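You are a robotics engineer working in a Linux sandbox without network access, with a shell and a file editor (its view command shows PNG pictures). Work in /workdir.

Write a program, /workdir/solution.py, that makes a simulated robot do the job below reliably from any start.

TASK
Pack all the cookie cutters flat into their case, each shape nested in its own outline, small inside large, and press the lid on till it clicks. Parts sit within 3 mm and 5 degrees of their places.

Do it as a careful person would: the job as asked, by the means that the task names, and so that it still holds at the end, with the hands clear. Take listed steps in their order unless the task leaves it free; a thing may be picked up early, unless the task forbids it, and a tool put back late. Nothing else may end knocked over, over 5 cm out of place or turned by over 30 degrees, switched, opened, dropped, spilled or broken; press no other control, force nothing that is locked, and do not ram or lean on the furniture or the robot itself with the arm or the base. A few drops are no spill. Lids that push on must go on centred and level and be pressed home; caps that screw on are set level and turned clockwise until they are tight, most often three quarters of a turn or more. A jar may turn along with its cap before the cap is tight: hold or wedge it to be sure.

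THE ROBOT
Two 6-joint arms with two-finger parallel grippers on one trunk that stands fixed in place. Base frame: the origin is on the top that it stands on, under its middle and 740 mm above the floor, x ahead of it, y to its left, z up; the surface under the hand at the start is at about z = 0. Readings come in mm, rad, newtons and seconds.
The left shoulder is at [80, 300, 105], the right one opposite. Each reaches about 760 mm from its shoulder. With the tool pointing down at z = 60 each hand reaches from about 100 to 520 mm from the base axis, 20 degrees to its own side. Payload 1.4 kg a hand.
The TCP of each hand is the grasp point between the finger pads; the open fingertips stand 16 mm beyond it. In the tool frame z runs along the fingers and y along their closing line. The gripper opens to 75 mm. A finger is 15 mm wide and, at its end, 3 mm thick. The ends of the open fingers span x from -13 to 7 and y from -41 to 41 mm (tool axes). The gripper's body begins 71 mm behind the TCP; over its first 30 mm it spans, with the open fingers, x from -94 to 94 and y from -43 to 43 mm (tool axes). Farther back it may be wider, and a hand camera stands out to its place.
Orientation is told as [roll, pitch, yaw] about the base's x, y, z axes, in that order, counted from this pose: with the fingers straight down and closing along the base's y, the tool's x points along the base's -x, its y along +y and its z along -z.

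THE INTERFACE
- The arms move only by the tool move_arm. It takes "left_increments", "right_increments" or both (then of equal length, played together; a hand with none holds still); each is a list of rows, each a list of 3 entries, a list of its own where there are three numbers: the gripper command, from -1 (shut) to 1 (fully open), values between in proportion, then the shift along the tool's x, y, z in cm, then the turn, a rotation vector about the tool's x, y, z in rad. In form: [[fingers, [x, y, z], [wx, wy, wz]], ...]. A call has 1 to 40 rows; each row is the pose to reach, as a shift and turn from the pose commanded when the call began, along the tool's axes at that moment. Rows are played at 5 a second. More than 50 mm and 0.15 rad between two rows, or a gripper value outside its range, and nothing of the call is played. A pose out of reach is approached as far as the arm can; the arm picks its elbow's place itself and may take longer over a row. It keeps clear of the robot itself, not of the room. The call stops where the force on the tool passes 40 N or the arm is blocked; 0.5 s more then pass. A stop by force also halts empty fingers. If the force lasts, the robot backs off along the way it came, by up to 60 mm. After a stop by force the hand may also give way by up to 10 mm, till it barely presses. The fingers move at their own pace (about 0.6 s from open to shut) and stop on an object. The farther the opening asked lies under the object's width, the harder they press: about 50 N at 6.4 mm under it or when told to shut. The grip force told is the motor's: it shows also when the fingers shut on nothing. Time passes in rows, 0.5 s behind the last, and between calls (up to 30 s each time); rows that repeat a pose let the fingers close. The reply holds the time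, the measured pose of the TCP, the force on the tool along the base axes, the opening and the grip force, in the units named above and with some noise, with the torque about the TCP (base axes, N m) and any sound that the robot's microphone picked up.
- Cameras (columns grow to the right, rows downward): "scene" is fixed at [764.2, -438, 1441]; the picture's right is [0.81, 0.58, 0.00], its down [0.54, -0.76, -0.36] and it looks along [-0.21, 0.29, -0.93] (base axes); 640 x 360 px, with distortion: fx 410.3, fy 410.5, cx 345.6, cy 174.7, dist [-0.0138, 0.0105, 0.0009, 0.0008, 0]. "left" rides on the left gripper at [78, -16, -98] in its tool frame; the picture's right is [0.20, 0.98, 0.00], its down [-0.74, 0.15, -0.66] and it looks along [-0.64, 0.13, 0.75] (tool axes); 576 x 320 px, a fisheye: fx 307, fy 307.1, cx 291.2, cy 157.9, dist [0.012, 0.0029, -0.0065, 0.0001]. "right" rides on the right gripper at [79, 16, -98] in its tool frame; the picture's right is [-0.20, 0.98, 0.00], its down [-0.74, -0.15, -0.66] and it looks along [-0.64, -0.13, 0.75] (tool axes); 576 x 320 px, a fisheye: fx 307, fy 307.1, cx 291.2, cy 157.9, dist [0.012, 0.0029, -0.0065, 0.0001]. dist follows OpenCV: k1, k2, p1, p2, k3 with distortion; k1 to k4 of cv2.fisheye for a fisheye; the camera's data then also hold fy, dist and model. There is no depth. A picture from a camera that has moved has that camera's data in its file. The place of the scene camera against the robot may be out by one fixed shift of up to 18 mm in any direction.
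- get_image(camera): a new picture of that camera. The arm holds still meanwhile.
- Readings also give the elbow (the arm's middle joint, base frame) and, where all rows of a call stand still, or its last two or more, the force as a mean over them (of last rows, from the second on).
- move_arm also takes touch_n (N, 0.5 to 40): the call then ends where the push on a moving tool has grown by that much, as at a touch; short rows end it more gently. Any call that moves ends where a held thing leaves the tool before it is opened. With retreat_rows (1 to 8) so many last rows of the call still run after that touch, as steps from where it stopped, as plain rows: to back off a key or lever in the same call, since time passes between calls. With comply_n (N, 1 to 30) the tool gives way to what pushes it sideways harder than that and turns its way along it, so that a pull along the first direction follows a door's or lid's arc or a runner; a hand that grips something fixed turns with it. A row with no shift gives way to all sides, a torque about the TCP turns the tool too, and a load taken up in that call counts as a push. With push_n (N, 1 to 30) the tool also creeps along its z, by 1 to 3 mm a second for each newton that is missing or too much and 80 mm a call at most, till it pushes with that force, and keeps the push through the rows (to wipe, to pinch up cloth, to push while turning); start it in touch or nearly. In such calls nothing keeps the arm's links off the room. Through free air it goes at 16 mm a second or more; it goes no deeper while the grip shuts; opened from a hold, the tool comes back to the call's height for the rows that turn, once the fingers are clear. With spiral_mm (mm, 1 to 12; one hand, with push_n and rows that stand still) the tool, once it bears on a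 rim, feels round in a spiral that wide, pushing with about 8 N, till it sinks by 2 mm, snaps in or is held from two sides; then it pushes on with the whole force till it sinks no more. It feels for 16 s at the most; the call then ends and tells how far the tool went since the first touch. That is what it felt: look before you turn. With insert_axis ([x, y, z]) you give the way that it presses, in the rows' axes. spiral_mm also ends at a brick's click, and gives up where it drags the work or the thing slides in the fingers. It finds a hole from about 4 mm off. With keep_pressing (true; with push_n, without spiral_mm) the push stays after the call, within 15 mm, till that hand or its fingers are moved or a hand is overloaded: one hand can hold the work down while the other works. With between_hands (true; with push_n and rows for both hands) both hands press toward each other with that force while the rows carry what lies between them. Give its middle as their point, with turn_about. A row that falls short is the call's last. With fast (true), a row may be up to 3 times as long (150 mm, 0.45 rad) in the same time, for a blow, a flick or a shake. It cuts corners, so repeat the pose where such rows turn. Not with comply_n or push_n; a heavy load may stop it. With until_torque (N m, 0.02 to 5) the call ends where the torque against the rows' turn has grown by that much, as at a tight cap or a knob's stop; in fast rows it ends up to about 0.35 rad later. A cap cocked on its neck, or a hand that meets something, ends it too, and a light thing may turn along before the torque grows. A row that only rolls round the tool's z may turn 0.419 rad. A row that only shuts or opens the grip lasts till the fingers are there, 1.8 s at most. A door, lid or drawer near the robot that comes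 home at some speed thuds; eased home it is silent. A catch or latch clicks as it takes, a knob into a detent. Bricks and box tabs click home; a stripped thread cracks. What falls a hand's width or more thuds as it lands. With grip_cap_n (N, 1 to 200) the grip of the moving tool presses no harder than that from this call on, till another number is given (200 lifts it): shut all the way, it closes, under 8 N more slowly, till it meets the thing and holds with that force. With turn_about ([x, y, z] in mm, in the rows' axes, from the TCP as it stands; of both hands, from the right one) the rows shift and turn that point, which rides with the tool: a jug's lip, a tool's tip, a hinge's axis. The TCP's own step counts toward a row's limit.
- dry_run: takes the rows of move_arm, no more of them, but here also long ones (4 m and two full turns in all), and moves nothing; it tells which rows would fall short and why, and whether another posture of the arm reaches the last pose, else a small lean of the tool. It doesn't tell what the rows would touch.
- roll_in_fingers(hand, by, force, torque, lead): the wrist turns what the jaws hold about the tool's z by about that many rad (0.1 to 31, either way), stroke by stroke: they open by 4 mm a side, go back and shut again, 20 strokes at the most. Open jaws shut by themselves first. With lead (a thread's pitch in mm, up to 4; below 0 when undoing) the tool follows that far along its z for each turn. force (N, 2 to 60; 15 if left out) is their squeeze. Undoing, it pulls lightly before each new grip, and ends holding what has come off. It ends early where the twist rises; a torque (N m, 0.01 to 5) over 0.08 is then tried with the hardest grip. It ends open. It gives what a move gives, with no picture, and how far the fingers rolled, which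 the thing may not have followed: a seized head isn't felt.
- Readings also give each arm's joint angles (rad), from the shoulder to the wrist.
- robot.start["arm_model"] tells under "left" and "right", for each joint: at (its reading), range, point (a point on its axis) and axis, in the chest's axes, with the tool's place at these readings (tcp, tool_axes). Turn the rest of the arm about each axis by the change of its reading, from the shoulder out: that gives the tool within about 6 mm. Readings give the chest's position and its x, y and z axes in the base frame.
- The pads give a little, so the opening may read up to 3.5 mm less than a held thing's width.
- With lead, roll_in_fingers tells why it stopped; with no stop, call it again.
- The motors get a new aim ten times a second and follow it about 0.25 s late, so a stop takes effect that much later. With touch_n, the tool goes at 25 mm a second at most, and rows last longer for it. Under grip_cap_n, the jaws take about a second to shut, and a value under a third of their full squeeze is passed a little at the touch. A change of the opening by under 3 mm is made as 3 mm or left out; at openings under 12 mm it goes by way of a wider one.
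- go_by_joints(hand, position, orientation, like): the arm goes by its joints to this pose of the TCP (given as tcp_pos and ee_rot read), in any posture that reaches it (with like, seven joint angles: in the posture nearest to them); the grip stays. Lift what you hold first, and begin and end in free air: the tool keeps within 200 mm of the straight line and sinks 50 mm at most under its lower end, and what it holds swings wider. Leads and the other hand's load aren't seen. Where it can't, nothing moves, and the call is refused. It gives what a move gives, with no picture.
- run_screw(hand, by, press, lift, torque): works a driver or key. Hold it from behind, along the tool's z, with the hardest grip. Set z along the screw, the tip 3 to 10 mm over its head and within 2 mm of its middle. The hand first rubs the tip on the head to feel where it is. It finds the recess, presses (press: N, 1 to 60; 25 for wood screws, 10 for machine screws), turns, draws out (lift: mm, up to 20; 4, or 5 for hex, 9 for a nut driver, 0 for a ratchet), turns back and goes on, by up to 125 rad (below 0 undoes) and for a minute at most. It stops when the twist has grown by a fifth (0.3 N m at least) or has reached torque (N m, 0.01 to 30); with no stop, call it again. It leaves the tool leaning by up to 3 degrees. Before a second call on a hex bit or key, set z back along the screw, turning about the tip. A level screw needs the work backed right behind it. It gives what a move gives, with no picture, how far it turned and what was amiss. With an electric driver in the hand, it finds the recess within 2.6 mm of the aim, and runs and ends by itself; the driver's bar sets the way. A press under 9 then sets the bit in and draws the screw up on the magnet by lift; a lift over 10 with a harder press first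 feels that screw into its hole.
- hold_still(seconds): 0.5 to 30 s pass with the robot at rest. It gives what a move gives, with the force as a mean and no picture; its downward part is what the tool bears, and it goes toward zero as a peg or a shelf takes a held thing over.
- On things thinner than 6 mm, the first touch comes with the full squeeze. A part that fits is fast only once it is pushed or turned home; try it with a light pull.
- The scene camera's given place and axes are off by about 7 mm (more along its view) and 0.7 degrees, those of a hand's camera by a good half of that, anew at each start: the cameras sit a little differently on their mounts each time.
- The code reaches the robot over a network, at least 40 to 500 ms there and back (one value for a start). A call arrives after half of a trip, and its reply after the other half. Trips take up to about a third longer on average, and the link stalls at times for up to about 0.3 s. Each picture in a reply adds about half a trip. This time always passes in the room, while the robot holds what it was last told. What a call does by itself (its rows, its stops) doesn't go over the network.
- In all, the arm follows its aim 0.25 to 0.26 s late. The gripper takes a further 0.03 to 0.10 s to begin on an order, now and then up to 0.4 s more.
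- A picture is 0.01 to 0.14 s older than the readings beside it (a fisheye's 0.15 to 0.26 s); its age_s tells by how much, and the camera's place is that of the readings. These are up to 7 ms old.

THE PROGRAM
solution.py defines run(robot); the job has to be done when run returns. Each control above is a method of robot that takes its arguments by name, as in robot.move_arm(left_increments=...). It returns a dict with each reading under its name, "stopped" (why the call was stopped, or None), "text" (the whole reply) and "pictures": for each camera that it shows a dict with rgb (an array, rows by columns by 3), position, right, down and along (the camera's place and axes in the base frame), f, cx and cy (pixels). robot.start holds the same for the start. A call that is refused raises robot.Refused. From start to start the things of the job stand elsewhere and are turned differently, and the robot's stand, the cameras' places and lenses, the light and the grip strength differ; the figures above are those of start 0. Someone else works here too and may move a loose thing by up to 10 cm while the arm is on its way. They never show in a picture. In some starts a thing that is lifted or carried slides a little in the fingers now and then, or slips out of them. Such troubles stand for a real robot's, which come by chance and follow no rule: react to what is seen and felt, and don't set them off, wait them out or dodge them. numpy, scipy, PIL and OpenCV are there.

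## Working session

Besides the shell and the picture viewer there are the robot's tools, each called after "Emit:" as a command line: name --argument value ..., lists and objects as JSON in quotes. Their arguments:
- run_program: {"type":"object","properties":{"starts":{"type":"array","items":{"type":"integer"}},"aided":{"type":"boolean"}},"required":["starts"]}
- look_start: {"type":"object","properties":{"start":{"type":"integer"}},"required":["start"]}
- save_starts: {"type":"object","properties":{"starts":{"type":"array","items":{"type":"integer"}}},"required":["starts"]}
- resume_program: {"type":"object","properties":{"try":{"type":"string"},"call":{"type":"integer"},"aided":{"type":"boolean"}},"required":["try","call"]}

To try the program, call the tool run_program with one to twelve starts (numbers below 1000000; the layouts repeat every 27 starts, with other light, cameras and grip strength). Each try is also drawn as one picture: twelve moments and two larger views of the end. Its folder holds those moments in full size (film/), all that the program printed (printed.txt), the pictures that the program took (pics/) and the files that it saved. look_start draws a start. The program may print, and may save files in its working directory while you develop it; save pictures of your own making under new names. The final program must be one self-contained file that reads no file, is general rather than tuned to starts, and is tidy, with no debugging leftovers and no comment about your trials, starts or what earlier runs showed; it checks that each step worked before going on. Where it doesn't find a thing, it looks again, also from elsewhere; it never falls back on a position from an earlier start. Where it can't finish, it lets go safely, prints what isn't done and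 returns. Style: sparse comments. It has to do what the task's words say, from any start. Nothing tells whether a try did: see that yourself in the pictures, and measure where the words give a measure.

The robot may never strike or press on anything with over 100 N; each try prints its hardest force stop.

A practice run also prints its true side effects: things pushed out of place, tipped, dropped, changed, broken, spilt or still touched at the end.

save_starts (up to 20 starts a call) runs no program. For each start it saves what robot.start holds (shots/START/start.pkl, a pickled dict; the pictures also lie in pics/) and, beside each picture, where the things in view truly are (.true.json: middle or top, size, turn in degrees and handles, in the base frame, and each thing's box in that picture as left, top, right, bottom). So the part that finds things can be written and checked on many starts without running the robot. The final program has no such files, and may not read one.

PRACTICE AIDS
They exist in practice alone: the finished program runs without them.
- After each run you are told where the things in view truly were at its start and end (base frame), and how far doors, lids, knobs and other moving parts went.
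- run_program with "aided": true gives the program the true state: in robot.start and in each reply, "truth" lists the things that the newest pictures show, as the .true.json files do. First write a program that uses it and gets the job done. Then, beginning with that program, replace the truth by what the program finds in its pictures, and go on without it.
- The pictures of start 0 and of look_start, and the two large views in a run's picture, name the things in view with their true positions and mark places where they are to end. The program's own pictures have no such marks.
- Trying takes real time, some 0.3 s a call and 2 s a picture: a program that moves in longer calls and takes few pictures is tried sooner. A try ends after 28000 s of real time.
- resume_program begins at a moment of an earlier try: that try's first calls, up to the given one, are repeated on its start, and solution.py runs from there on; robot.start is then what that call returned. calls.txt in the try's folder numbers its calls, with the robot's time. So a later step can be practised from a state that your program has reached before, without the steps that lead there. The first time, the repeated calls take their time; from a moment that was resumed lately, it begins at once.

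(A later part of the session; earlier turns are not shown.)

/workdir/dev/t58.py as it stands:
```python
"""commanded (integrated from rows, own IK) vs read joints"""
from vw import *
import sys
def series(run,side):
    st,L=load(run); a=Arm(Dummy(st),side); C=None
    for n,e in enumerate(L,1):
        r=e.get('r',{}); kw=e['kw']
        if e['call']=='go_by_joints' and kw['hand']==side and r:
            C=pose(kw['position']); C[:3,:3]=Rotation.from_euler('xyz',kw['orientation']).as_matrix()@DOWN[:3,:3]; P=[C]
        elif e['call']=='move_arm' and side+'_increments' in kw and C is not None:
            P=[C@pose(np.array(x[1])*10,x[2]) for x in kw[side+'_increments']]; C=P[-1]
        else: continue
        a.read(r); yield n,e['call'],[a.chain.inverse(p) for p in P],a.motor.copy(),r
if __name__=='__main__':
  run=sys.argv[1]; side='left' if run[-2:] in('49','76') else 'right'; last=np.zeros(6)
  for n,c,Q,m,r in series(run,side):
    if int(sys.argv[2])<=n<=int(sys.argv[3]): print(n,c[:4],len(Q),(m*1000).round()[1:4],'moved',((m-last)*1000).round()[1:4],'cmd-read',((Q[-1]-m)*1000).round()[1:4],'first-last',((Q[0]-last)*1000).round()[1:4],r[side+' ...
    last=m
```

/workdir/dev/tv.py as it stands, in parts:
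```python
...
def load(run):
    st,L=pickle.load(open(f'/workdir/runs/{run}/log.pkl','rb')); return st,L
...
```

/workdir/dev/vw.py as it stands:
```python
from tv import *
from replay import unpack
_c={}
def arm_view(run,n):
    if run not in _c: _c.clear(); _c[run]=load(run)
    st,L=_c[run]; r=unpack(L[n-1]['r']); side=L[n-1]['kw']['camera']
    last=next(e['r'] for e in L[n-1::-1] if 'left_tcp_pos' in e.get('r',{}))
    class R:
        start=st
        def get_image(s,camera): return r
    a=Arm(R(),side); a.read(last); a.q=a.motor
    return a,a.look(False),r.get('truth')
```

```bash
cd /workdir/dev && cat > t59.py <<'E'
from t58 import *
import glob,os
D={}
for run in sorted(glob.glob('/workdir/runs/02[478]_*')):
    run=os.path.basename(run); side='left' if int(run.split('start')[1])%27==22 else 'right'; last=None; R=[];N=[]
    ch=None
    for n,c,Q,m,r in series(run,side):
        if last is not None and c=='move_arm' and not r['stopped']:
            el=20+264*np.sin(m[1]); wr=el+252.2*np.sin(m[1]+m[2]-.2402); ha=wr+(73.9+55)*np.sin(m[1]+m[2]+m[3])
            l2=(ha+.8*wr+1.2*el)/1000; l3=(ha+.8*wr-1.8*el)/1000
            z=r[side+'_tcp_pos'][2]
            if len(Q)>=6 and z>45:
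                d=Q[-3]-Q[-5]; R.append(np.r_[l2,l3,d[1:4]*1000,(Q[-1]-m)[1:4]*1000])
            if len(Q)==3 and z>45: N.append(np.r_[l2,l3,(Q[0]-last)[1:4]*1000,(m-last)[1:4]*1000])
        last=m
    D[run]=(np.array(R),np.array(N))
pickle.dump(D,open('/tmp/fr.pkl','wb'))
E
python3 t59.py && cat > t60.py <<'E'
import pickle,numpy as np
np.set_printoptions(precision=1,suppress=True,linewidth=200)
D=pickle.load(open('/tmp/fr.pkl','rb'))
R=np.vstack([r for r,n in D.values()]); N=np.vstack([n for r,n in D.values() if len(n)])
for j,name,lc,edges in ((0,'J2',0,(0,.3,.5,.7,.9,1.1,1.3,1.6)),(1,'J3',1,(0,.3,.4,.5,.6,.7,1)),(2,'J4',1,(0,.3,.4,.5,.6,.7,1))):
    for s in (1,-1):
        o=[]
        for a,b in zip(edges,edges[1:]):
            m=(R[:,lc]>=a)&(R[:,lc]<b)&(s*R[:,2+j]>8)
            if m.sum()>3: o.append(f'{(a+b)/2:.2f}: {np.median(s*R[m,5+j]):.0f}±{np.std(R[m,5+j]):.0f} ({m.sum()})')
        print('drag',name,s,'  '.join(o))
G=[.8,1.1,.45]
for j,name,lc,edges in ((0,'J2',0,(0,.3,.5,.7,.9,1.1,1.3,1.6)),(1,'J3',1,(0,.3,.4,.5,.6,.7,1)),(2,'J4',1,(0,.3,.4,.5,.6,.7,1))):
    for s in (1,-1):
        o=[]
        for a,b in zip(edges,edges[1:]):
            m=(N[:,lc]>=a)&(N[:,lc]<b)&(s*N[:,2+j]>8)&(s*N[:,5+j]>2)
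            if m.sum()>3: v=s*(N[m,2+j]-N[m,5+j]/G[j]); o.append(f'{(a+b)/2:.2f}: {np.median(v):.0f}±{np.std(v):.0f} ({m.sum()})')
        print('stick',name,s,'  '.join(o))
for run,(r,n) in D.items():
    o=[]
    for s in (1,-1):
        m=s*r[:,2]>8
        if m.sum()>4: o.append(np.polyfit(r[m,0],s*r[m,5],1))
    print(run,*o)
E
python3 t60.py
```

```text
drag J2 1 0.15: 9±4 (16)  0.40: 10±4 (59)  0.60: 14±5 (77)  0.80: 16±5 (140)  1.00: 20±7 (205)  1.20: 24±9 (166)  1.45: 26±11 (94)
drag J2 -1 0.15: 8±6 (61)  0.40: 13±5 (105)  0.60: 17±6 (105)  0.80: 21±5 (166)  1.00: 24±7 (194)  1.20: 28±13 (97)  1.45: 29±25 (28)
drag J3 1 0.15: 9±4 (4)  0.35: 13±5 (4)  0.45: 10±9 (574)  0.55: 8±20 (74)
drag J3 -1 0.45: 17±12 (617)  0.55: 20±13 (143)
drag J4 1 0.45: 9±9 (626)  0.55: 16±11 (114)
drag J4 -1 0.45: 9±7 (515)  0.55: 15±11 (177)
stick J2 1 0.15: 5±6 (29)  0.40: 16±9 (76)  0.60: 20±10 (84)  0.80: 27±15 (134)  1.00: 35±17 (177)  1.20: 29±14 (108)  1.45: 32±5 (4)
stick J2 -1 0.15: 21±15 (12)  0.40: 21±6 (33)  0.60: 31±4 (14)  0.80: 36±6 (42)  1.00: 39±6 (65)  1.20: 31±13 (144)
stick J3 1 0.45: 17±17 (31)  0.55: 15±8 (10)
stick J3 -1 0.45: 20±8 (15)  0.55: 17±8 (7)
stick J4 1 0.45: 10±15 (188)  0.55: 13±16 (24)
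stick J4 -1 0.45: 7±16 (565)  0.55: -3±16 (67)
024_start54 [18.7  2.2] [21.6  2.1]
024_start55 [17.   2.9] [25.4  1.5]
024_start56 [8.3 8.9] [29.1  0.1]
024_start57 [19.6  2.6] [18.1  1.9]
024_start60 [32.4 -7.8] [13.9  6.8]
024_start61 [15.4  5.9] [17.5  3.8]
024_start66 [20.7 -1.3] [21.9  5. ]
024_start68 [11.7  5.2] [22.2  5.1]
024_start69 [10.7  7.4] [20.2  4.9]
024_start76 [15.8  4.5] [11.1  7.4]
024_start78 [15.5  2.9] [25.7  1.5]
024_start80 [22.5 -1.6] [24.  2.]
027_start30 [-10.   32.1] [-14.1  30.8]
027_start33
027_start37
027_start38 [ 29.  -11.5]
027_start44 [19.6  1.6]
027_start48 [-4.1 25.6] [16.6  6.7]
027_start49 [ 34.1 -17.6] [20.7  6.4]
027_start57
027_start76 [19.8 -0.9] [29.8 -1.5]
027_start84 [-6.2 24.7] [21.7  0.5]
028_start30 [14.5  6.1] [28.6  0.1]
028_start33 [ 30.8 -10.4] [21.5  2.3]
028_start37
028_start38
028_start44 [ 3.8 14.3]
028_start48
028_start49 [ 160.9 -186.8]
028_start57 [15.  5.]
028_start76 [9.2 8.2] [-30.8  23.8]
028_start84 [10.8 10.4] [20.   4.7]
```

```bash
cd /workdir; wc -l src/*.py
```

```text
   124 src/10_head.py
     3 src/15_log.py
   137 src/20_parts.py
   199 src/30_view.py
    60 src/40_kin.py
   304 src/50_arm.py
    95 src/60_table.py
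   417 src/62_plan.py
   454 src/70_hand.py
   283 src/75_pack.py
   154 src/80_lid.py
    12 src/90_run.py
  2242 total
```

```bash
cd /workdir; cat src/10_head.py src/15_log.py src/20_parts.py src/40_kin.py
```

```text
"""Packs nested cookie cutters into their case and presses the lid on.

Lengths are in mm, angles in rad. Poses are 4x4 matrices.
"""
import functools
import itertools

import cv2
import numpy as np
from scipy.spatial.transform import Rotation

PI = np.pi
UP = np.array([0., 0., 1.])


class Trouble(Exception):
    """A step did not work."""


# ---------------------------------------------------------------- geometry

def pose(p=(0, 0, 0), turn=(0, 0, 0)):
    T = np.eye(4)
    T[:3, :3] = cv2.Rodrigues(np.array(turn, float))[0]
    T[:3, 3] = p
    return T


def flat(x, y, yaw=0., z=0.):
    return pose((x, y, z), (0, 0, yaw))


def inv(T):
    out = np.eye(4)
    out[:3, :3] = T[:3, :3].T
    out[:3, 3] = -T[:3, 3] @ T[:3, :3]
    return out


def apply(T, X):
    return np.asarray(X, float) @ T[:3, :3].T + T[:3, 3]


def turn_of(T):
    return Rotation.from_matrix(T[:3, :3]).as_rotvec()


def twist(T):
    return np.r_[T[:3, 3], turn_of(T)]


def yaw_of(T):
    return np.arctan2(T[1, 0] - T[0, 1], T[0, 0] + T[1, 1])


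def tilt_of(T):
    return np.arccos(np.clip(T[2, 2], -1, 1))


def levelled(T, z=0.):
    return flat(T[0, 3], T[1, 3], yaw_of(T), z)


def raised(T, dz):
    return pose((0, 0, dz)) @ T


def gap(A, B):
    """Distance and angle between two poses."""
    d = twist(inv(A) @ B)
    return norm(d[:3]), norm(d[3:])


def blend(A, B, s):
    T = A @ pose(turn=s * turn_of(inv(A) @ B))
    T[:3, 3] = A[:3, 3] + s * (B[:3, 3] - A[:3, 3])
    return T


def wrap(a, period=2 * PI):
    return (a + period / 2) % period - period / 2


def norm(v):
    return np.linalg.norm(v, axis=-1)


def unit(v):
    return v / (norm(v)[..., None] + 1e-12)


def unit_at(angle):
    return np.array([np.cos(angle), np.sin(angle)])


def dot(a, b):
    return (a * b).sum(-1)


def ramp(v, low, high):
    return np.clip((v - low) / (high - low), 0, 1)


def circle(radius, count=24):
    a = np.arange(count) * 2 * PI / count
    return radius * np.c_[np.cos(a), np.sin(a)]


def square(half):
    return half * np.array([[1., 1], [-1, 1], [-1, -1], [1, -1]])


def dense(P, count):
    """A polygon with that many points on each side."""
    return np.vstack([P + s * (np.roll(P, -1, 0) - P) for s in np.arange(count) / count])


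def grown(P, d):
    """A counter-clockwise polygon with its sides moved outward by d."""
    n = unit(np.roll(P, -1, 0) - P)[:, ::-1] * [1, -1]
    m = np.roll(n, 1, 0)
    return P + d * (n + m) / (1 + dot(n, m))[:, None]


np.set_printoptions(precision=1, suppress=True, linewidth=200)  #D
LINES = []  #D
def log(*a, quiet=False): LINES.append(' '.join(f'{x:.2f}' if isinstance(x, (float, np.floating)) else str(x) for x in a))  #D
# ---------------------------------------------------------------- the parts

WALL, HEIGHT, NEST_STEP = 2., 22., 3.5
CASE_HALF, CASE_FOOT, CASE_FLOOR, CASE_RIDGE, CASE_RIM = 95.8, 3., 8., 13., 34.6
LID_HALF, LID_TOP, KNOB_RADIUS, KNOB_FOOT, KNOB_TOP = 100., 13.5, 16.2, 34., 42.
COLOURS = ('red', 'yellow', 'blue', 'white')
SIZES = ('large', 'medium', 'small', 'tiny')
POCKETS = {'star': (-45., 45.), 'heart': (45., 45.), 'round': (-45., -45.), 'square': (45., -45.)}
SYMMETRY = {'star': 5, 'heart': 1, 'round': 24, 'square': 4}


def large_outline(shape):
    if shape == 'star':
        return circle(32., 10)[:, ::-1] * [-1, 1] * np.tile([1, .6], 5)[:, None]
    if shape == 'heart':
        a = np.linspace(-PI / 4, 3 * PI / 4, 8)
        lobe = 17.4 * np.c_[np.cos(a), np.sin(a)] + [12.3, 9.75]
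        return np.vstack([[0, -27.15], lobe, lobe[-2::-1] * [-1, 1]])
    return circle(30.2) if shape == 'round' else square(25.5)


def outline_of(shape, level):
    return grown(large_outline(shape), -NEST_STEP * level)


def likeness(rgb, colour):
    """How surely pixels are of a colour, from 0 to 1."""
    r, g, b = np.moveaxis(rgb, -1, 0)
    if colour == 'red':
        return ramp((r - g - .7 * np.abs(g - b)) / (r + 15), .2, .36)
    if colour == 'yellow':
        return ramp((np.minimum(g, .95 * r) - b - 2 * np.maximum(g - r, 0)) / (r + 15), .17, .3)
    if colour == 'blue':
        return ramp((b - (r + g) / 2) / (b + 15), .16, .3)
    return ramp((r + b - 1.9 * g) / (g + 15), -.12, 0) * ramp(g, 70, 130)


HUE = {'red': (1, -.6, -.6), 'yellow': (.5, .5, -1.2), 'blue': (-1.2, 0, 1),
       'white': (.5, 0, .5), 'brown': (-.33, -.33, -.33), 'wood': (0, .7, .3)}


class Body:
    """Upright walls, with sample points on the edges that a picture can show.

    A ring is (outline, wall, foot, top, colour, kind). The top of a 'thin'
    ring shows as one bright band; 'ridge' and 'box' rings show as outlines
    against what lies behind them, a box only on its outside.
    """

    def __init__(self, rings, spacing=2.5):
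        rows, walls = [], []

        def along(P):
            e = np.roll(P, -1, 0) - P
            length = norm(e)
            count = np.maximum(1, np.round((length - 1.5) / spacing).astype(int))
            i = np.repeat(np.arange(len(P)), count)
            f = np.concatenate([(np.arange(k) + .5) / k - .5 for k in count])
            t = unit(e)[i]
            p = P[i] + e[i] / 2 + t * (f * np.maximum(length[i] - 1.5, 0))[:, None]
            return p, t, t[:, ::-1] * [1, -1]

        def add(p, z, tangent, face, other, width=0.):
            zero = np.zeros((len(p), 1))
            vectors = [np.c_[v, zero] if v.ndim == 2 else zero + v for v in (tangent, face, other)]
            rows.append(np.c_[p, zero + z, np.hstack(vectors), zero + width, zero + HUE[colour]])

        for outline, wall, foot, top, colour, kind in rings:
            if kind == 'thin':
                p, t, n = along(grown(outline, -wall / 2))
                add(p, top, t, n, UP, wall)
                self.colour = colour
            for P, side in ((outline, 1), (grown(outline, -wall), -1)):
                walls.append(np.c_[P, np.roll(P, -1, 0) - P, np.tile([foot, top], (len(P), 1))])
                if kind == 'box' and side < 0:
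                    continue
                p, t, n = along(P)
                add(p, foot, t, side * n, -UP)
                if kind != 'thin':
                    add(p, top, t, side * n, UP)
                if side > 0:
                    n = unit(np.roll(P, -1, 0) - P)[:, ::-1] * [1, -1]
                    for z in np.arange(foot + 3, top - 3, 3.2):
                        add(P, z, UP, n, np.roll(n, 1, 0))
        rows = np.vstack(rows)
        self.points, self.tangent, self.face, self.other = np.split(rows[:, :12], 4, axis=1)
        self.width, self.hue = rows[:, 12], rows[:, 13:]
        self.start, self.run, self.span = np.split(np.vstack(walls), 3, axis=1)

    def hides(self, eye, X, beyond):
        """Whether a wall cuts the sight lines from eye to X, up to that share of their length."""
        D, w, e = X - eye, self.start - eye[:2], self.run
        det = np.outer(D[:, 0], e[:, 1]) - np.outer(D[:, 1], e[:, 0]) + 1e-9
        t = (w[:, 0] * e[:, 1] - w[:, 1] * e[:, 0]) / det
        u = (np.outer(D[:, 1], w[:, 0]) - np.outer(D[:, 0], w[:, 1])) / det
        z = eye[2] + t * D[:, 2:]
        return ((u >= 0) & (u <= 1) & (t > 0) & (t < beyond)
                & (z > self.span[:, 0]) & (z < self.span[:, 1])).any(1)

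    def visible(self, eye):
        """The samples that show from eye, and the way out of the body across each."""
        V = eye - self.points
        i = np.flatnonzero(((dot(V, self.face) > 0) != (dot(V, self.other) > 0)) | (self.width > 0))
        band, X = self.width[i] > 0, self.points[i]
        out = unit(np.cross(self.tangent[i], V[i]))
        out *= np.sign(dot(out, self.face[i] + self.other[i] * ~band[:, None]))[:, None]
        ok = np.empty(len(i), bool)
        ok[band] = ~self.hides(eye, X[band], .995)
        ok[~band] = ~self.hides(eye, (X + .7 * out)[~band], 2) & ~self.hides(eye, X[~band], .97)
        return i[ok], out[ok]


@functools.lru_cache(None)
def case_body():
    rings = [(grown(large_outline(shape), 5.1) + at, 3.5, CASE_FLOOR, CASE_RIDGE, 'brown', 'ridge')
             for shape, at in POCKETS.items()]
    return Body(rings + [(square(CASE_HALF), 3., CASE_FOOT, CASE_RIM, 'white', 'box')], 3.5)


class LidBody(Body):
    def hides(self, eye, X, beyond):
        t = (LID_TOP - eye[2]) / (X[:, 2] - eye[2])
        hit = eye + t[:, None] * (X - eye)
        return super().hides(eye, X, beyond) | (t > 0) & (t < min(beyond, .99)) & (np.abs(hit[:, :2]).max(1) < LID_HALF)


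@functools.lru_cache(None)
def lid_body():
    return LidBody([(square(LID_HALF), LID_HALF - 1, 0., LID_TOP, 'red', 'box'),
                    (circle(KNOB_RADIUS), KNOB_RADIUS - 1, KNOB_FOOT, KNOB_TOP, 'wood', 'box')], 3.5)


@functools.lru_cache(None)
def cutter_body(shape, level):
    return Body([(outline_of(shape, level), WALL, 0., HEIGHT, COLOURS[level], 'thin')], 2.)


# ---------------------------------------------------------------- the arms

SHOULDER, UPPER_ARM, FOREARM, FOREARM_BEND, WRIST = 20., 264., 252.2, .2402, 73.9
TCP = np.array([44.1, 0., 166.3])
DOWN = pose(turn=(0, PI, 0))


class Chain:
    """Kinematics of an arm, with the joints of both arms counted like those of the right one."""

    def __init__(self, start, side):
        model = start['arm_model'][side]
        self.base = np.array(start['chest position']) + np.r_[model['point'][0][:2], model['point'][1][2]]
        limits = np.array(model['range'])[[0, 1, 3, 4, 5, 6]] - np.array([0, 0, 0, 0, PI / 2, 0])[:, None]
        if side == 'left':
            limits[0] = -limits[0, ::-1]
        self.low, self.high = limits.T
        self.low[2] = FOREARM_BEND + .1

    def joints(self, q):
        """Places of the elbow, the wrist's first joint and its middle."""
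        a = np.array([q[1], q[1] + q[2] - FOREARM_BEND, q[1] + q[2] + q[3]])
        links = np.array([UPPER_ARM, FOREARM, WRIST])
        r = SHOULDER + np.cumsum(links * np.sin(a))
        return self.base + np.c_[r * np.cos(q[0]), r * np.sin(q[0]), np.cumsum(links * np.cos(a))]

    def forward(self, q):
        T = (pose(self.joints(q)[2], (0, 0, q[0])) @ pose(turn=(0, q[1] + q[2] + q[3], 0))
             @ pose(turn=(q[4], 0, 0)) @ pose(turn=(0, 0, q[5])))
        T[:3, 3] += T[:3, :3] @ TCP
        return T

    def inverse(self, T):
        """Joint angles for a pose; the elbow stays just short of straight where it is too far."""
        w = apply(T, -TCP) - self.base
        swing = np.arctan2(w[1], w[0])
        M = flat(0, 0, -swing)[:3, :3] @ T[:3, :3]
        pitch = np.arctan2(M[0, 2], M[2, 2]) % (2 * PI)
        r, z = np.hypot(*w[:2]) - SHOULDER - WRIST * np.sin(pitch), w[2] - WRIST * np.cos(pitch)
        bend = np.arccos(np.clip((r * r + z * z - UPPER_ARM ** 2 - FOREARM ** 2) / (2 * UPPER_ARM * FOREARM), -1, .989))
        lift = np.arctan2(r, z) - np.arctan2(FOREARM * np.sin(bend), UPPER_ARM + FOREARM * np.cos(bend))
        return np.array([swing, lift, bend + FOREARM_BEND, pitch - lift - bend - FOREARM_BEND,
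                         -np.arcsin(np.clip(M[1, 2], -1, 1)), np.arctan2(M[1, 0], M[1, 1])])

    def jacobian(self, q):
        """Shift and turn of the tool, in its own axes, for each joint."""
        back = inv(self.forward(q))
        return np.array([twist(back @ self.forward(q + 1e-5 * e)) for e in np.eye(6)]).T / 1e-5

    def margin(self, q):
        """How far the joints stay from their ends and the elbow from straight."""
        return min((q - self.low).min(), (self.high - q).min(), (q[2] - FOREARM_BEND - .12) / 2)


def read_pose(reply, side):
    T = pose(reply[side + '_tcp_pos'])
    T[:3, :3] = Rotation.from_euler('xyz', reply[side + '_ee_rot']).as_matrix() @ DOWN[:3, :3]
    return T
```

```bash
cd /workdir; cat src/50_arm.py
```

```text
class Joints:
    """Drives an arm by its joint angles, allowing for the friction and the play of its gears."""

    PLAY = np.array([2.6, 0, 0, 0, 0, 0]) / 1000
    GAIN = np.array([.6, .8, 1.1, .45, .4, .6])
    SCATTER = np.array([2.5, 3., 2.8, 1.2, 1.5, 2.5]) / 1000
    STIFFNESS = np.array([80, 80, 80, 12, 10, 10]) * 1000

    def __init__(self, robot, side):
        self.robot, self.side, self.chain = robot, side, Chain(robot.start, side)
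        self.drag = np.array([[4, 14, 9, 9, 8, 8], [4, 19, 19, 9, 8, 8]]) / 1000
        self.stick = np.array([[5, 25, 12, 10, 13, 15], [5, 31, 22, 11, 13, 15]]) / 1000
        self.opening, self.q, self.heard = 75., np.zeros(6), ''
        self.read(robot.start)
        self.aim, self.sure = self.motor, False

    def read(self, reply):
        q = np.array(reply[self.side + '_joint angles'])[[0, 1, 3, 4, 5, 6]] - [0, 0, 0, 0, PI / 2, 0]
        if self.side == 'left':
            q *= [-1, 1, 1, 1, -1, -1]
        weight = np.array([10, 10, 10, 1500, 1500, 1500])
        J = self.chain.jacobian(q) * weight[:, None]
        miss = twist(inv(self.chain.forward(q)) @ read_pose(reply, self.side)) * weight
        self.motor = q + np.linalg.solve(J.T @ J + 2000 ** 2 * np.eye(6), J.T @ miss)
        self.q = np.clip(self.q, self.motor - self.PLAY, self.motor + self.PLAY)
        self.width = reply[self.side + '_finger_gap']
        self.heard += ' '.join(line for line in reply.get('text', '').splitlines() if 'heard' in line)
        self.reply = reply

    def balls(self, q):
        """Centres and radii of balls that enclose the arm."""
        hand = apply(self.chain.forward(q), [[-35, 0, -95], [0, 0, 0], [80, 0, -105]])
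        line = np.vstack([self.chain.base * [1, 1, 0], self.chain.base, self.chain.joints(q), hand])
        line = np.c_[line, (35, 40, 42, 40, 45, 60, 40, 30)]
        return (line[:-1] + np.linspace(0, 1, 7)[:, None, None] * np.diff(line, axis=0)).reshape(-1, 4)

    def anchor(self):
        """Makes the commanded pose known again, by an absolute order to stay in place."""
        q = np.clip(self.motor, self.chain.low + [.03, .03, .05, .03, .03, .03], self.chain.high - .03)
        T = self.chain.forward(q)
        angles = Rotation.from_matrix((T @ DOWN)[:3, :3]).as_euler('xyz')
        try:
            self.read(self.robot.go_by_joints(hand=self.side, position=T[:3, 3].tolist(), orientation=angles.tolist(),
                                              like=list(self.reply[self.side + '_joint angles'])))
        except self.robot.Refused:
            log('ANCHOR refused')  #D
            return
        self.aim, self.sure = q, True

    def rows(self, path):
        back, rows, turn = inv(self.chain.forward(self.aim)), [], np.zeros(3)
        for q in path:
            d = twist(back @ self.chain.forward(q))
            turn = min(d[3:], d[3:] - 2 * PI * unit(d[3:]), key=lambda w: norm(w - turn))
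            rows.append([self.opening / 37.5 - 1, (d[:3] / 10).tolist(), turn.tolist()])
        return {self.side + '_increments': rows}

    def objection(self, path):
        """What the robot has against a path: None, or 'way', or 'end' if its last pose is at fault."""
        text = self.robot.dry_run(**self.rows(path[::-(len(path) // 38 + 1)][::-1]))['text']
        log('dry', text[:200], quiet=True) if 'short' in text else 0  #D
        return None if 'short' not in text else 'end' if 'no clear posture' in text else 'way'

    def play(self, path, **options):
        """Plays joint angles as rows and tells whether they ran to their end."""
        for k in range(0, len(path), 24):
            part = np.clip(path[k:k + 24], self.chain.low + .002, self.chain.high - .002)
            self.read(self.robot.move_arm(**self.rows(part), **options))
            self.aim = part[-1]
            if self.reply['stopped'] or 'out of reach' in self.reply['text'] or 'short' in self.reply['text']:
                log('STOP', self.reply['text'].split('_elbow')[-1].replace('\n', ' ')[:400])  #D
                self.aim, self.sure = self.motor, False
                return False
        return True

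    def grip(self, opening, **options):
        self.opening = min(opening, 75.)
        self.play([self.aim], **options)

    def spaced(self, path, step, careful=True):
        """The path after its first point, cut into rows of at most step mm."""
        fine = [a + (b - a) * k / 4 for a, b in zip(path, path[1:]) for k in range(4)] + path[-1:]
        poses = [self.chain.forward(q) for q in fine]
        sizes = [max(np.multiply(gap(A, B), (1, 330))) for A, B in zip(poses, poses[1:])]
        # Quick moves of a stretched arm read as a large force.
        sizes = np.maximum(sizes, [np.abs(b - a)[1:3].max() * 300 / max(a[2] - FOREARM_BEND, .15) * careful
                                   for a, b in zip(fine, fine[1:])])
        length = np.r_[0, np.cumsum(sizes) + 1e-6 * np.arange(1, len(fine))]
        marks = np.linspace(0, length[-1], int(length[-1] / step) + 2)[1:]
        return list(np.array([np.interp(marks, length, column) for column in np.array(fine).T]).T)

    def follow(self, path, step=38., free=True, **options):
        """Runs through joint angles, leading each joint by its friction, which it learns in free air."""
        link, way, legs, joint = self.q, np.zeros(6), [[self.aim]], np.arange(6)
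        for q in path:
            change = q - link
            if (change * way < -.002)[1:3].any():  # a heavy joint has to arrive before it turns back
                legs.append(legs[-1][-1:])
            way = np.where(np.abs(change) > .002, np.sign(change), way)
            link = np.where(np.abs(change) > .002, q, link)
            legs[-1].append(q + way * (self.drag[(way < 0).astype(int), joint] + self.PLAY))
        self.q = self.q - 10 * way
        done = self.play([q for leg in legs for q in self.spaced(leg, step) + leg[-1:] * 2], **options)
        log('follow', (self.q - path[-1]) * 1000, way.astype(int), quiet=True)  #D
        if done and free:
            short = (path[-1] - self.q) * way * (np.abs(change) > .008)
            self.drag[(way < 0).astype(int), joint] += np.clip(.3 * short, -.003, .003)
        return done

    def pressed(self, q, force):
        """The order that makes the tool bear down with that force where it rests at q."""
        return q - force * self.chain.jacobian(q)[:3].T @ self.chain.forward(q)[2, :3] / self.STIFFNESS

    def nudge(self, change, free=True):
        """Shifts joints by small angles with one pulse just past their static friction."""
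        before, sign, way, joint = self.motor, np.sign(change), (change < 0).astype(int), np.arange(6)
        turn = np.where(change != 0, self.q + change + sign * self.PLAY - before, 0)
        push = sign * self.stick[way, joint] + turn / self.GAIN
        if not self.play(self.spaced([self.aim, before + push], 46., False) + [before + turn] * 2):
            raise Trouble('the arm was stopped')
        short = (before + turn - self.motor) * sign * free
        log('nudge', turn * 1000, (self.motor - before) * 1000, self.stick[way, joint] * abs(sign) * 1000, quiet=True)  #D
        self.stick[way, joint] = np.clip(self.stick[way, joint] + np.clip(.6 * short / self.GAIN, -.006, .005), 0, .06)

    def best_nudge(self, J, miss):
        """The joint shifts that best undo a weighted miss, given that each shift scatters."""
        best, least, size = np.zeros(6), dot(miss, miss), dot(J.T, J.T)
        for used in itertools.product((False, True), repeat=6):
            used = np.array(used)
            if used.any():
                A, change = J[:, used], np.zeros(6)
                change[used] = np.linalg.solve(A.T @ A + np.diag(.012 * size[used] + 1), A.T @ miss)
                cost = norm(J @ change - miss) ** 2 + dot(size, used * self.SCATTER ** 2 + .012 * change ** 2)
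                if cost < least:
                    best, least = change, cost
        return best


FINGER = np.array([[16, -7.1, 5.5, 2.1], [-15.2, -30, 8, 6.2], [-49.8, -47, 8.3, 20.5], [-63.7, -64, 9.7, 24]])


def finger_solids(side, width):
    """A finger as three wedges, in the tool's frame."""
    cuts = np.array([[[x, side * (width / 2 + .8 + y), z] for x in (back, front) for y in (0, thick)]
                     for z, back, front, thick in FINGER])
    return np.concatenate([cuts[:-1], cuts[1:]], axis=1)


class Arm(Joints):
    """An arm that learns from its camera how its true pose differs from the readings.

    The state of the Kalman filter: joint offsets (6), sag under load (3), the
    camera's seat (6), and x, y, yaw of the case (3) and of one other thing (3).
    """

    SLOT = {'case': slice(15, 18), 'thing': slice(18, 21)}

    def __init__(self, robot, side):
        super().__init__(robot, side)
        self.state = np.r_[np.zeros(6), .018, -.03, .03, np.zeros(12)]
        self.cover = np.diag(np.r_[.02, [.04] * 5, .012, .025, .03, [4.] * 3, [.007] * 3, [1e3] * 6] ** 2)
        self.seat, self.seated = pose((79, 16 if side == 'right' else -16, -98)), False
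        self.last_look = self.q

    def offsets(self, q, state):
        elbow, wrist, hand = norm((self.chain.joints(q) - self.chain.base)[:, :2]) * np.r_[np.sign(q[1] + .08), 1, 1]
        hand += 55 * np.sin(q[1] + q[2] + q[3])
        load = [(hand + .8 * wrist + 1.2 * elbow) / 1000 - .6, (hand + .8 * wrist - 1.8 * elbow) / 1000 - .35,
                (hand - wrist) / 1000]
        return state[:6] + np.r_[0, state[6:9] * load, 0, 0]

    def tool(self, q=None, state=None):
        q, state = self.q if q is None else q, self.state if state is None else state
        return self.chain.forward(q + self.offsets(q, state))

    def mount(self, state=None):
        state = self.state if state is None else state
        return pose(state[9:12], state[12:15]) @ self.seat

    def camera(self):
        return self.tool() @ self.mount()

    def angles(self, T):
        """The readings at which the tool truly has pose T."""
        q = self.chain.inverse(T)
        return q - self.offsets(q - self.state[:6], self.state)

    def margin(self, T):
        """How far the joints stay from their ends at pose T, both truly and as they read."""
        return min(self.chain.margin(self.angles(T)), (self.chain.inverse(T)[2] - FOREARM_BEND - .1) / 2)

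    def loosen(self):
        """Allows for a change of the joints' offsets, as under a new load."""
        self.cover[:6, :6] += np.diag([.002, .008, .008, .012, .008, .008]) ** 2

    def look(self, empty):
        """A picture of the hand's camera, with the gripper marked as blocking it."""
        view = View(self.robot.get_image(camera=self.side)['pictures'][self.side])
        if not self.seated:
            self.seat, self.seated = inv(read_pose(self.reply, self.side)) @ view.told, True
        moved, self.last_look = np.abs(self.q - self.last_look).sum(), self.q
        self.cover[:12, :12] += np.diag([.002] * 6 + [0] * 3 + [.25] * 3) ** 2 * moved
        if empty and self.width > 12:
            for side in (-1, 1):
                self.find_fingertip(view, finger_solids(side, self.width))
        solids = np.vstack([finger_solids(side, self.width) for side in (-1, 1)])
        mask = view.paint(apply(inv(self.mount()), solids))
        mask[PALM_ROW + 3:, 100:480] = 1
        view.blocked = cv2.dilate(mask, np.ones((7, 7), np.uint8)).astype(np.float32)
        view.mount, view.slot = self.mount(), (self.width / 2 + 2) * (self.width > 28)
        return view

    def correct(self, predict, noise, gate):
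        """One iterated Kalman step; predict gives the miss for a state."""
        state = self.state
        for _ in range(3):
            miss = predict(state)
            J = np.array([predict(state + 1e-5 * e) - miss for e in np.eye(len(state))]).T / 1e-5
            S = J @ self.cover @ J.T + noise(J)
            miss = miss + J @ (self.state - state)
            K = np.linalg.solve(S, J @ self.cover).T
            state = self.state - K @ miss
        if miss @ np.linalg.solve(S, miss) > gate ** 2:
            return False
        self.state, self.cover = state, self.cover - K @ S @ K.T
        return True

    def find_fingertip(self, view, solids):
        """Learns the camera's seat, which changes a little with the posture, from where a fingertip shows."""
        def pixel(state):
            return view.pixel(apply(inv(self.mount(state)), solids[0, :4].mean(0)))

        tip = pixel(self.state)
        u, v = (tip - [20, 16]).astype(int)
        shape = view.paint(apply(inv(self.mount()), solids), (u, v), (40, 44), 8).astype(np.float32)
        shape = cv2.GaussianBlur(cv2.resize(shape, (40, 44), interpolation=cv2.INTER_AREA), (0, 0), .7)
        window = cv2.GaussianBlur(view.rgb[v - 26:v + 70, u - 26:u + 66].max(2), (0, 0), .7)
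        edge, slope = np.dstack(np.gradient(-shape)), np.dstack(np.gradient(window))
        slope /= np.sqrt(cv2.dilate(dot(slope, slope), np.ones((5, 5))) + 9)[..., None]
        score = cv2.matchTemplate(slope, edge, cv2.TM_CCORR) * norm(edge).max() / dot(edge, edge).sum()
        _, best, _, at = cv2.minMaxLoc(cv2.resize(score, None, fx=10, fy=10, interpolation=cv2.INTER_CUBIC))
        seen = tip + (np.array(at) + .5) / 10 - 26.5
        took = best > .92 and self.correct(lambda state: pixel(state) - seen, lambda J: np.eye(2) * .7 ** 2, 4)  #D
        log('tip', best, seen - tip, took, self.state[9:12], quiet=True)  #D
        return  #D
        if best > .92:
            self.correct(lambda state: pixel(state) - seen, lambda J: np.eye(2) * .7 ** 2, 4)

    def place_of(self, slot, state=None):
        return flat(*(self.state if state is None else state)[self.SLOT[slot]])

    def learn(self, slot, fit, fresh=False):
        """Takes in the sight of a thing that stands flat on the table, and tells where it is."""
        def miss(state):
            return twist(inv(fit.place) @ inv(self.tool(self.q, state) @ self.mount(state)) @ self.place_of(slot, state))

        def noise(J):
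            play = J[:, :6] * np.array([3, 1, 1, 1.5, 2, 2]) / 1000
            floor = np.array([.3, .3, .6, .006, .006, .004]) ** 2
            return 3 * np.linalg.inv(fit.information) + np.diag(floor) + play @ play.T

        if fresh or not self.correct(miss, noise, 6):
            T, part = self.camera() @ fit.place, self.SLOT[slot]
            self.state[part] = T[0, 3], T[1, 3], yaw_of(T)
            self.cover[part] = self.cover[:, part] = 0
            self.cover[part, part] = np.diag([100., 100., .3]) ** 2
            self.correct(miss, noise, 6)
        return self.place_of(slot)

    def miss(self, point, goal, q=None):
        """How a frame that rides on the tool lies off a goal, along and about the goal's axes."""
        return twist(inv(goal) @ self.tool(q) @ point)

    def trim(self, point, goal, tolerance, tries=4):
        """Nudges on till the readings have the frame within the tolerance of the goal."""
        for _ in range(tries):
            now = self.miss(point, goal)
            if norm(now / tolerance) < 1:
                break
            J = np.array([self.miss(point, goal, self.q + 1e-5 * e) - now for e in np.eye(6)]).T / 1e-5
            now[2] = np.clip(now[2], -7, 7)
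            change = self.best_nudge(J / np.c_[tolerance], -now / tolerance)
            if not change.any():
                break
            self.nudge(change * min(1, .04 / np.abs(change).max()))

    def shoulder_turn(self, T, drop):
        """The change of the joints that lowers pose T by the shoulder alone."""
        return np.eye(6)[1] * drop / (norm(T[:2, 3] - self.chain.base[:2]) - SHOULDER)

    def swung(self, T, rise):
        return self.tool(self.q - self.shoulder_turn(T, rise)) @ inv(self.tool()) @ T

    def sink(self, point, goal):
        """Brings a frame to the goal's height by the shoulder alone, in short steps, unless the other joints yield."""
        start = self.q
        for attempt in range(5):
            height = self.miss(point, goal)[2]
            yielded = gap(self.tool(np.r_[self.q[0], start[1], self.q[2:]]), self.tool(start))[0]
            if abs(height) < 1.2 or height > 0 and yielded > 1.5:
                break
            self.nudge(self.shoulder_turn(goal, min(height, 4.)), free=attempt == 0)
```

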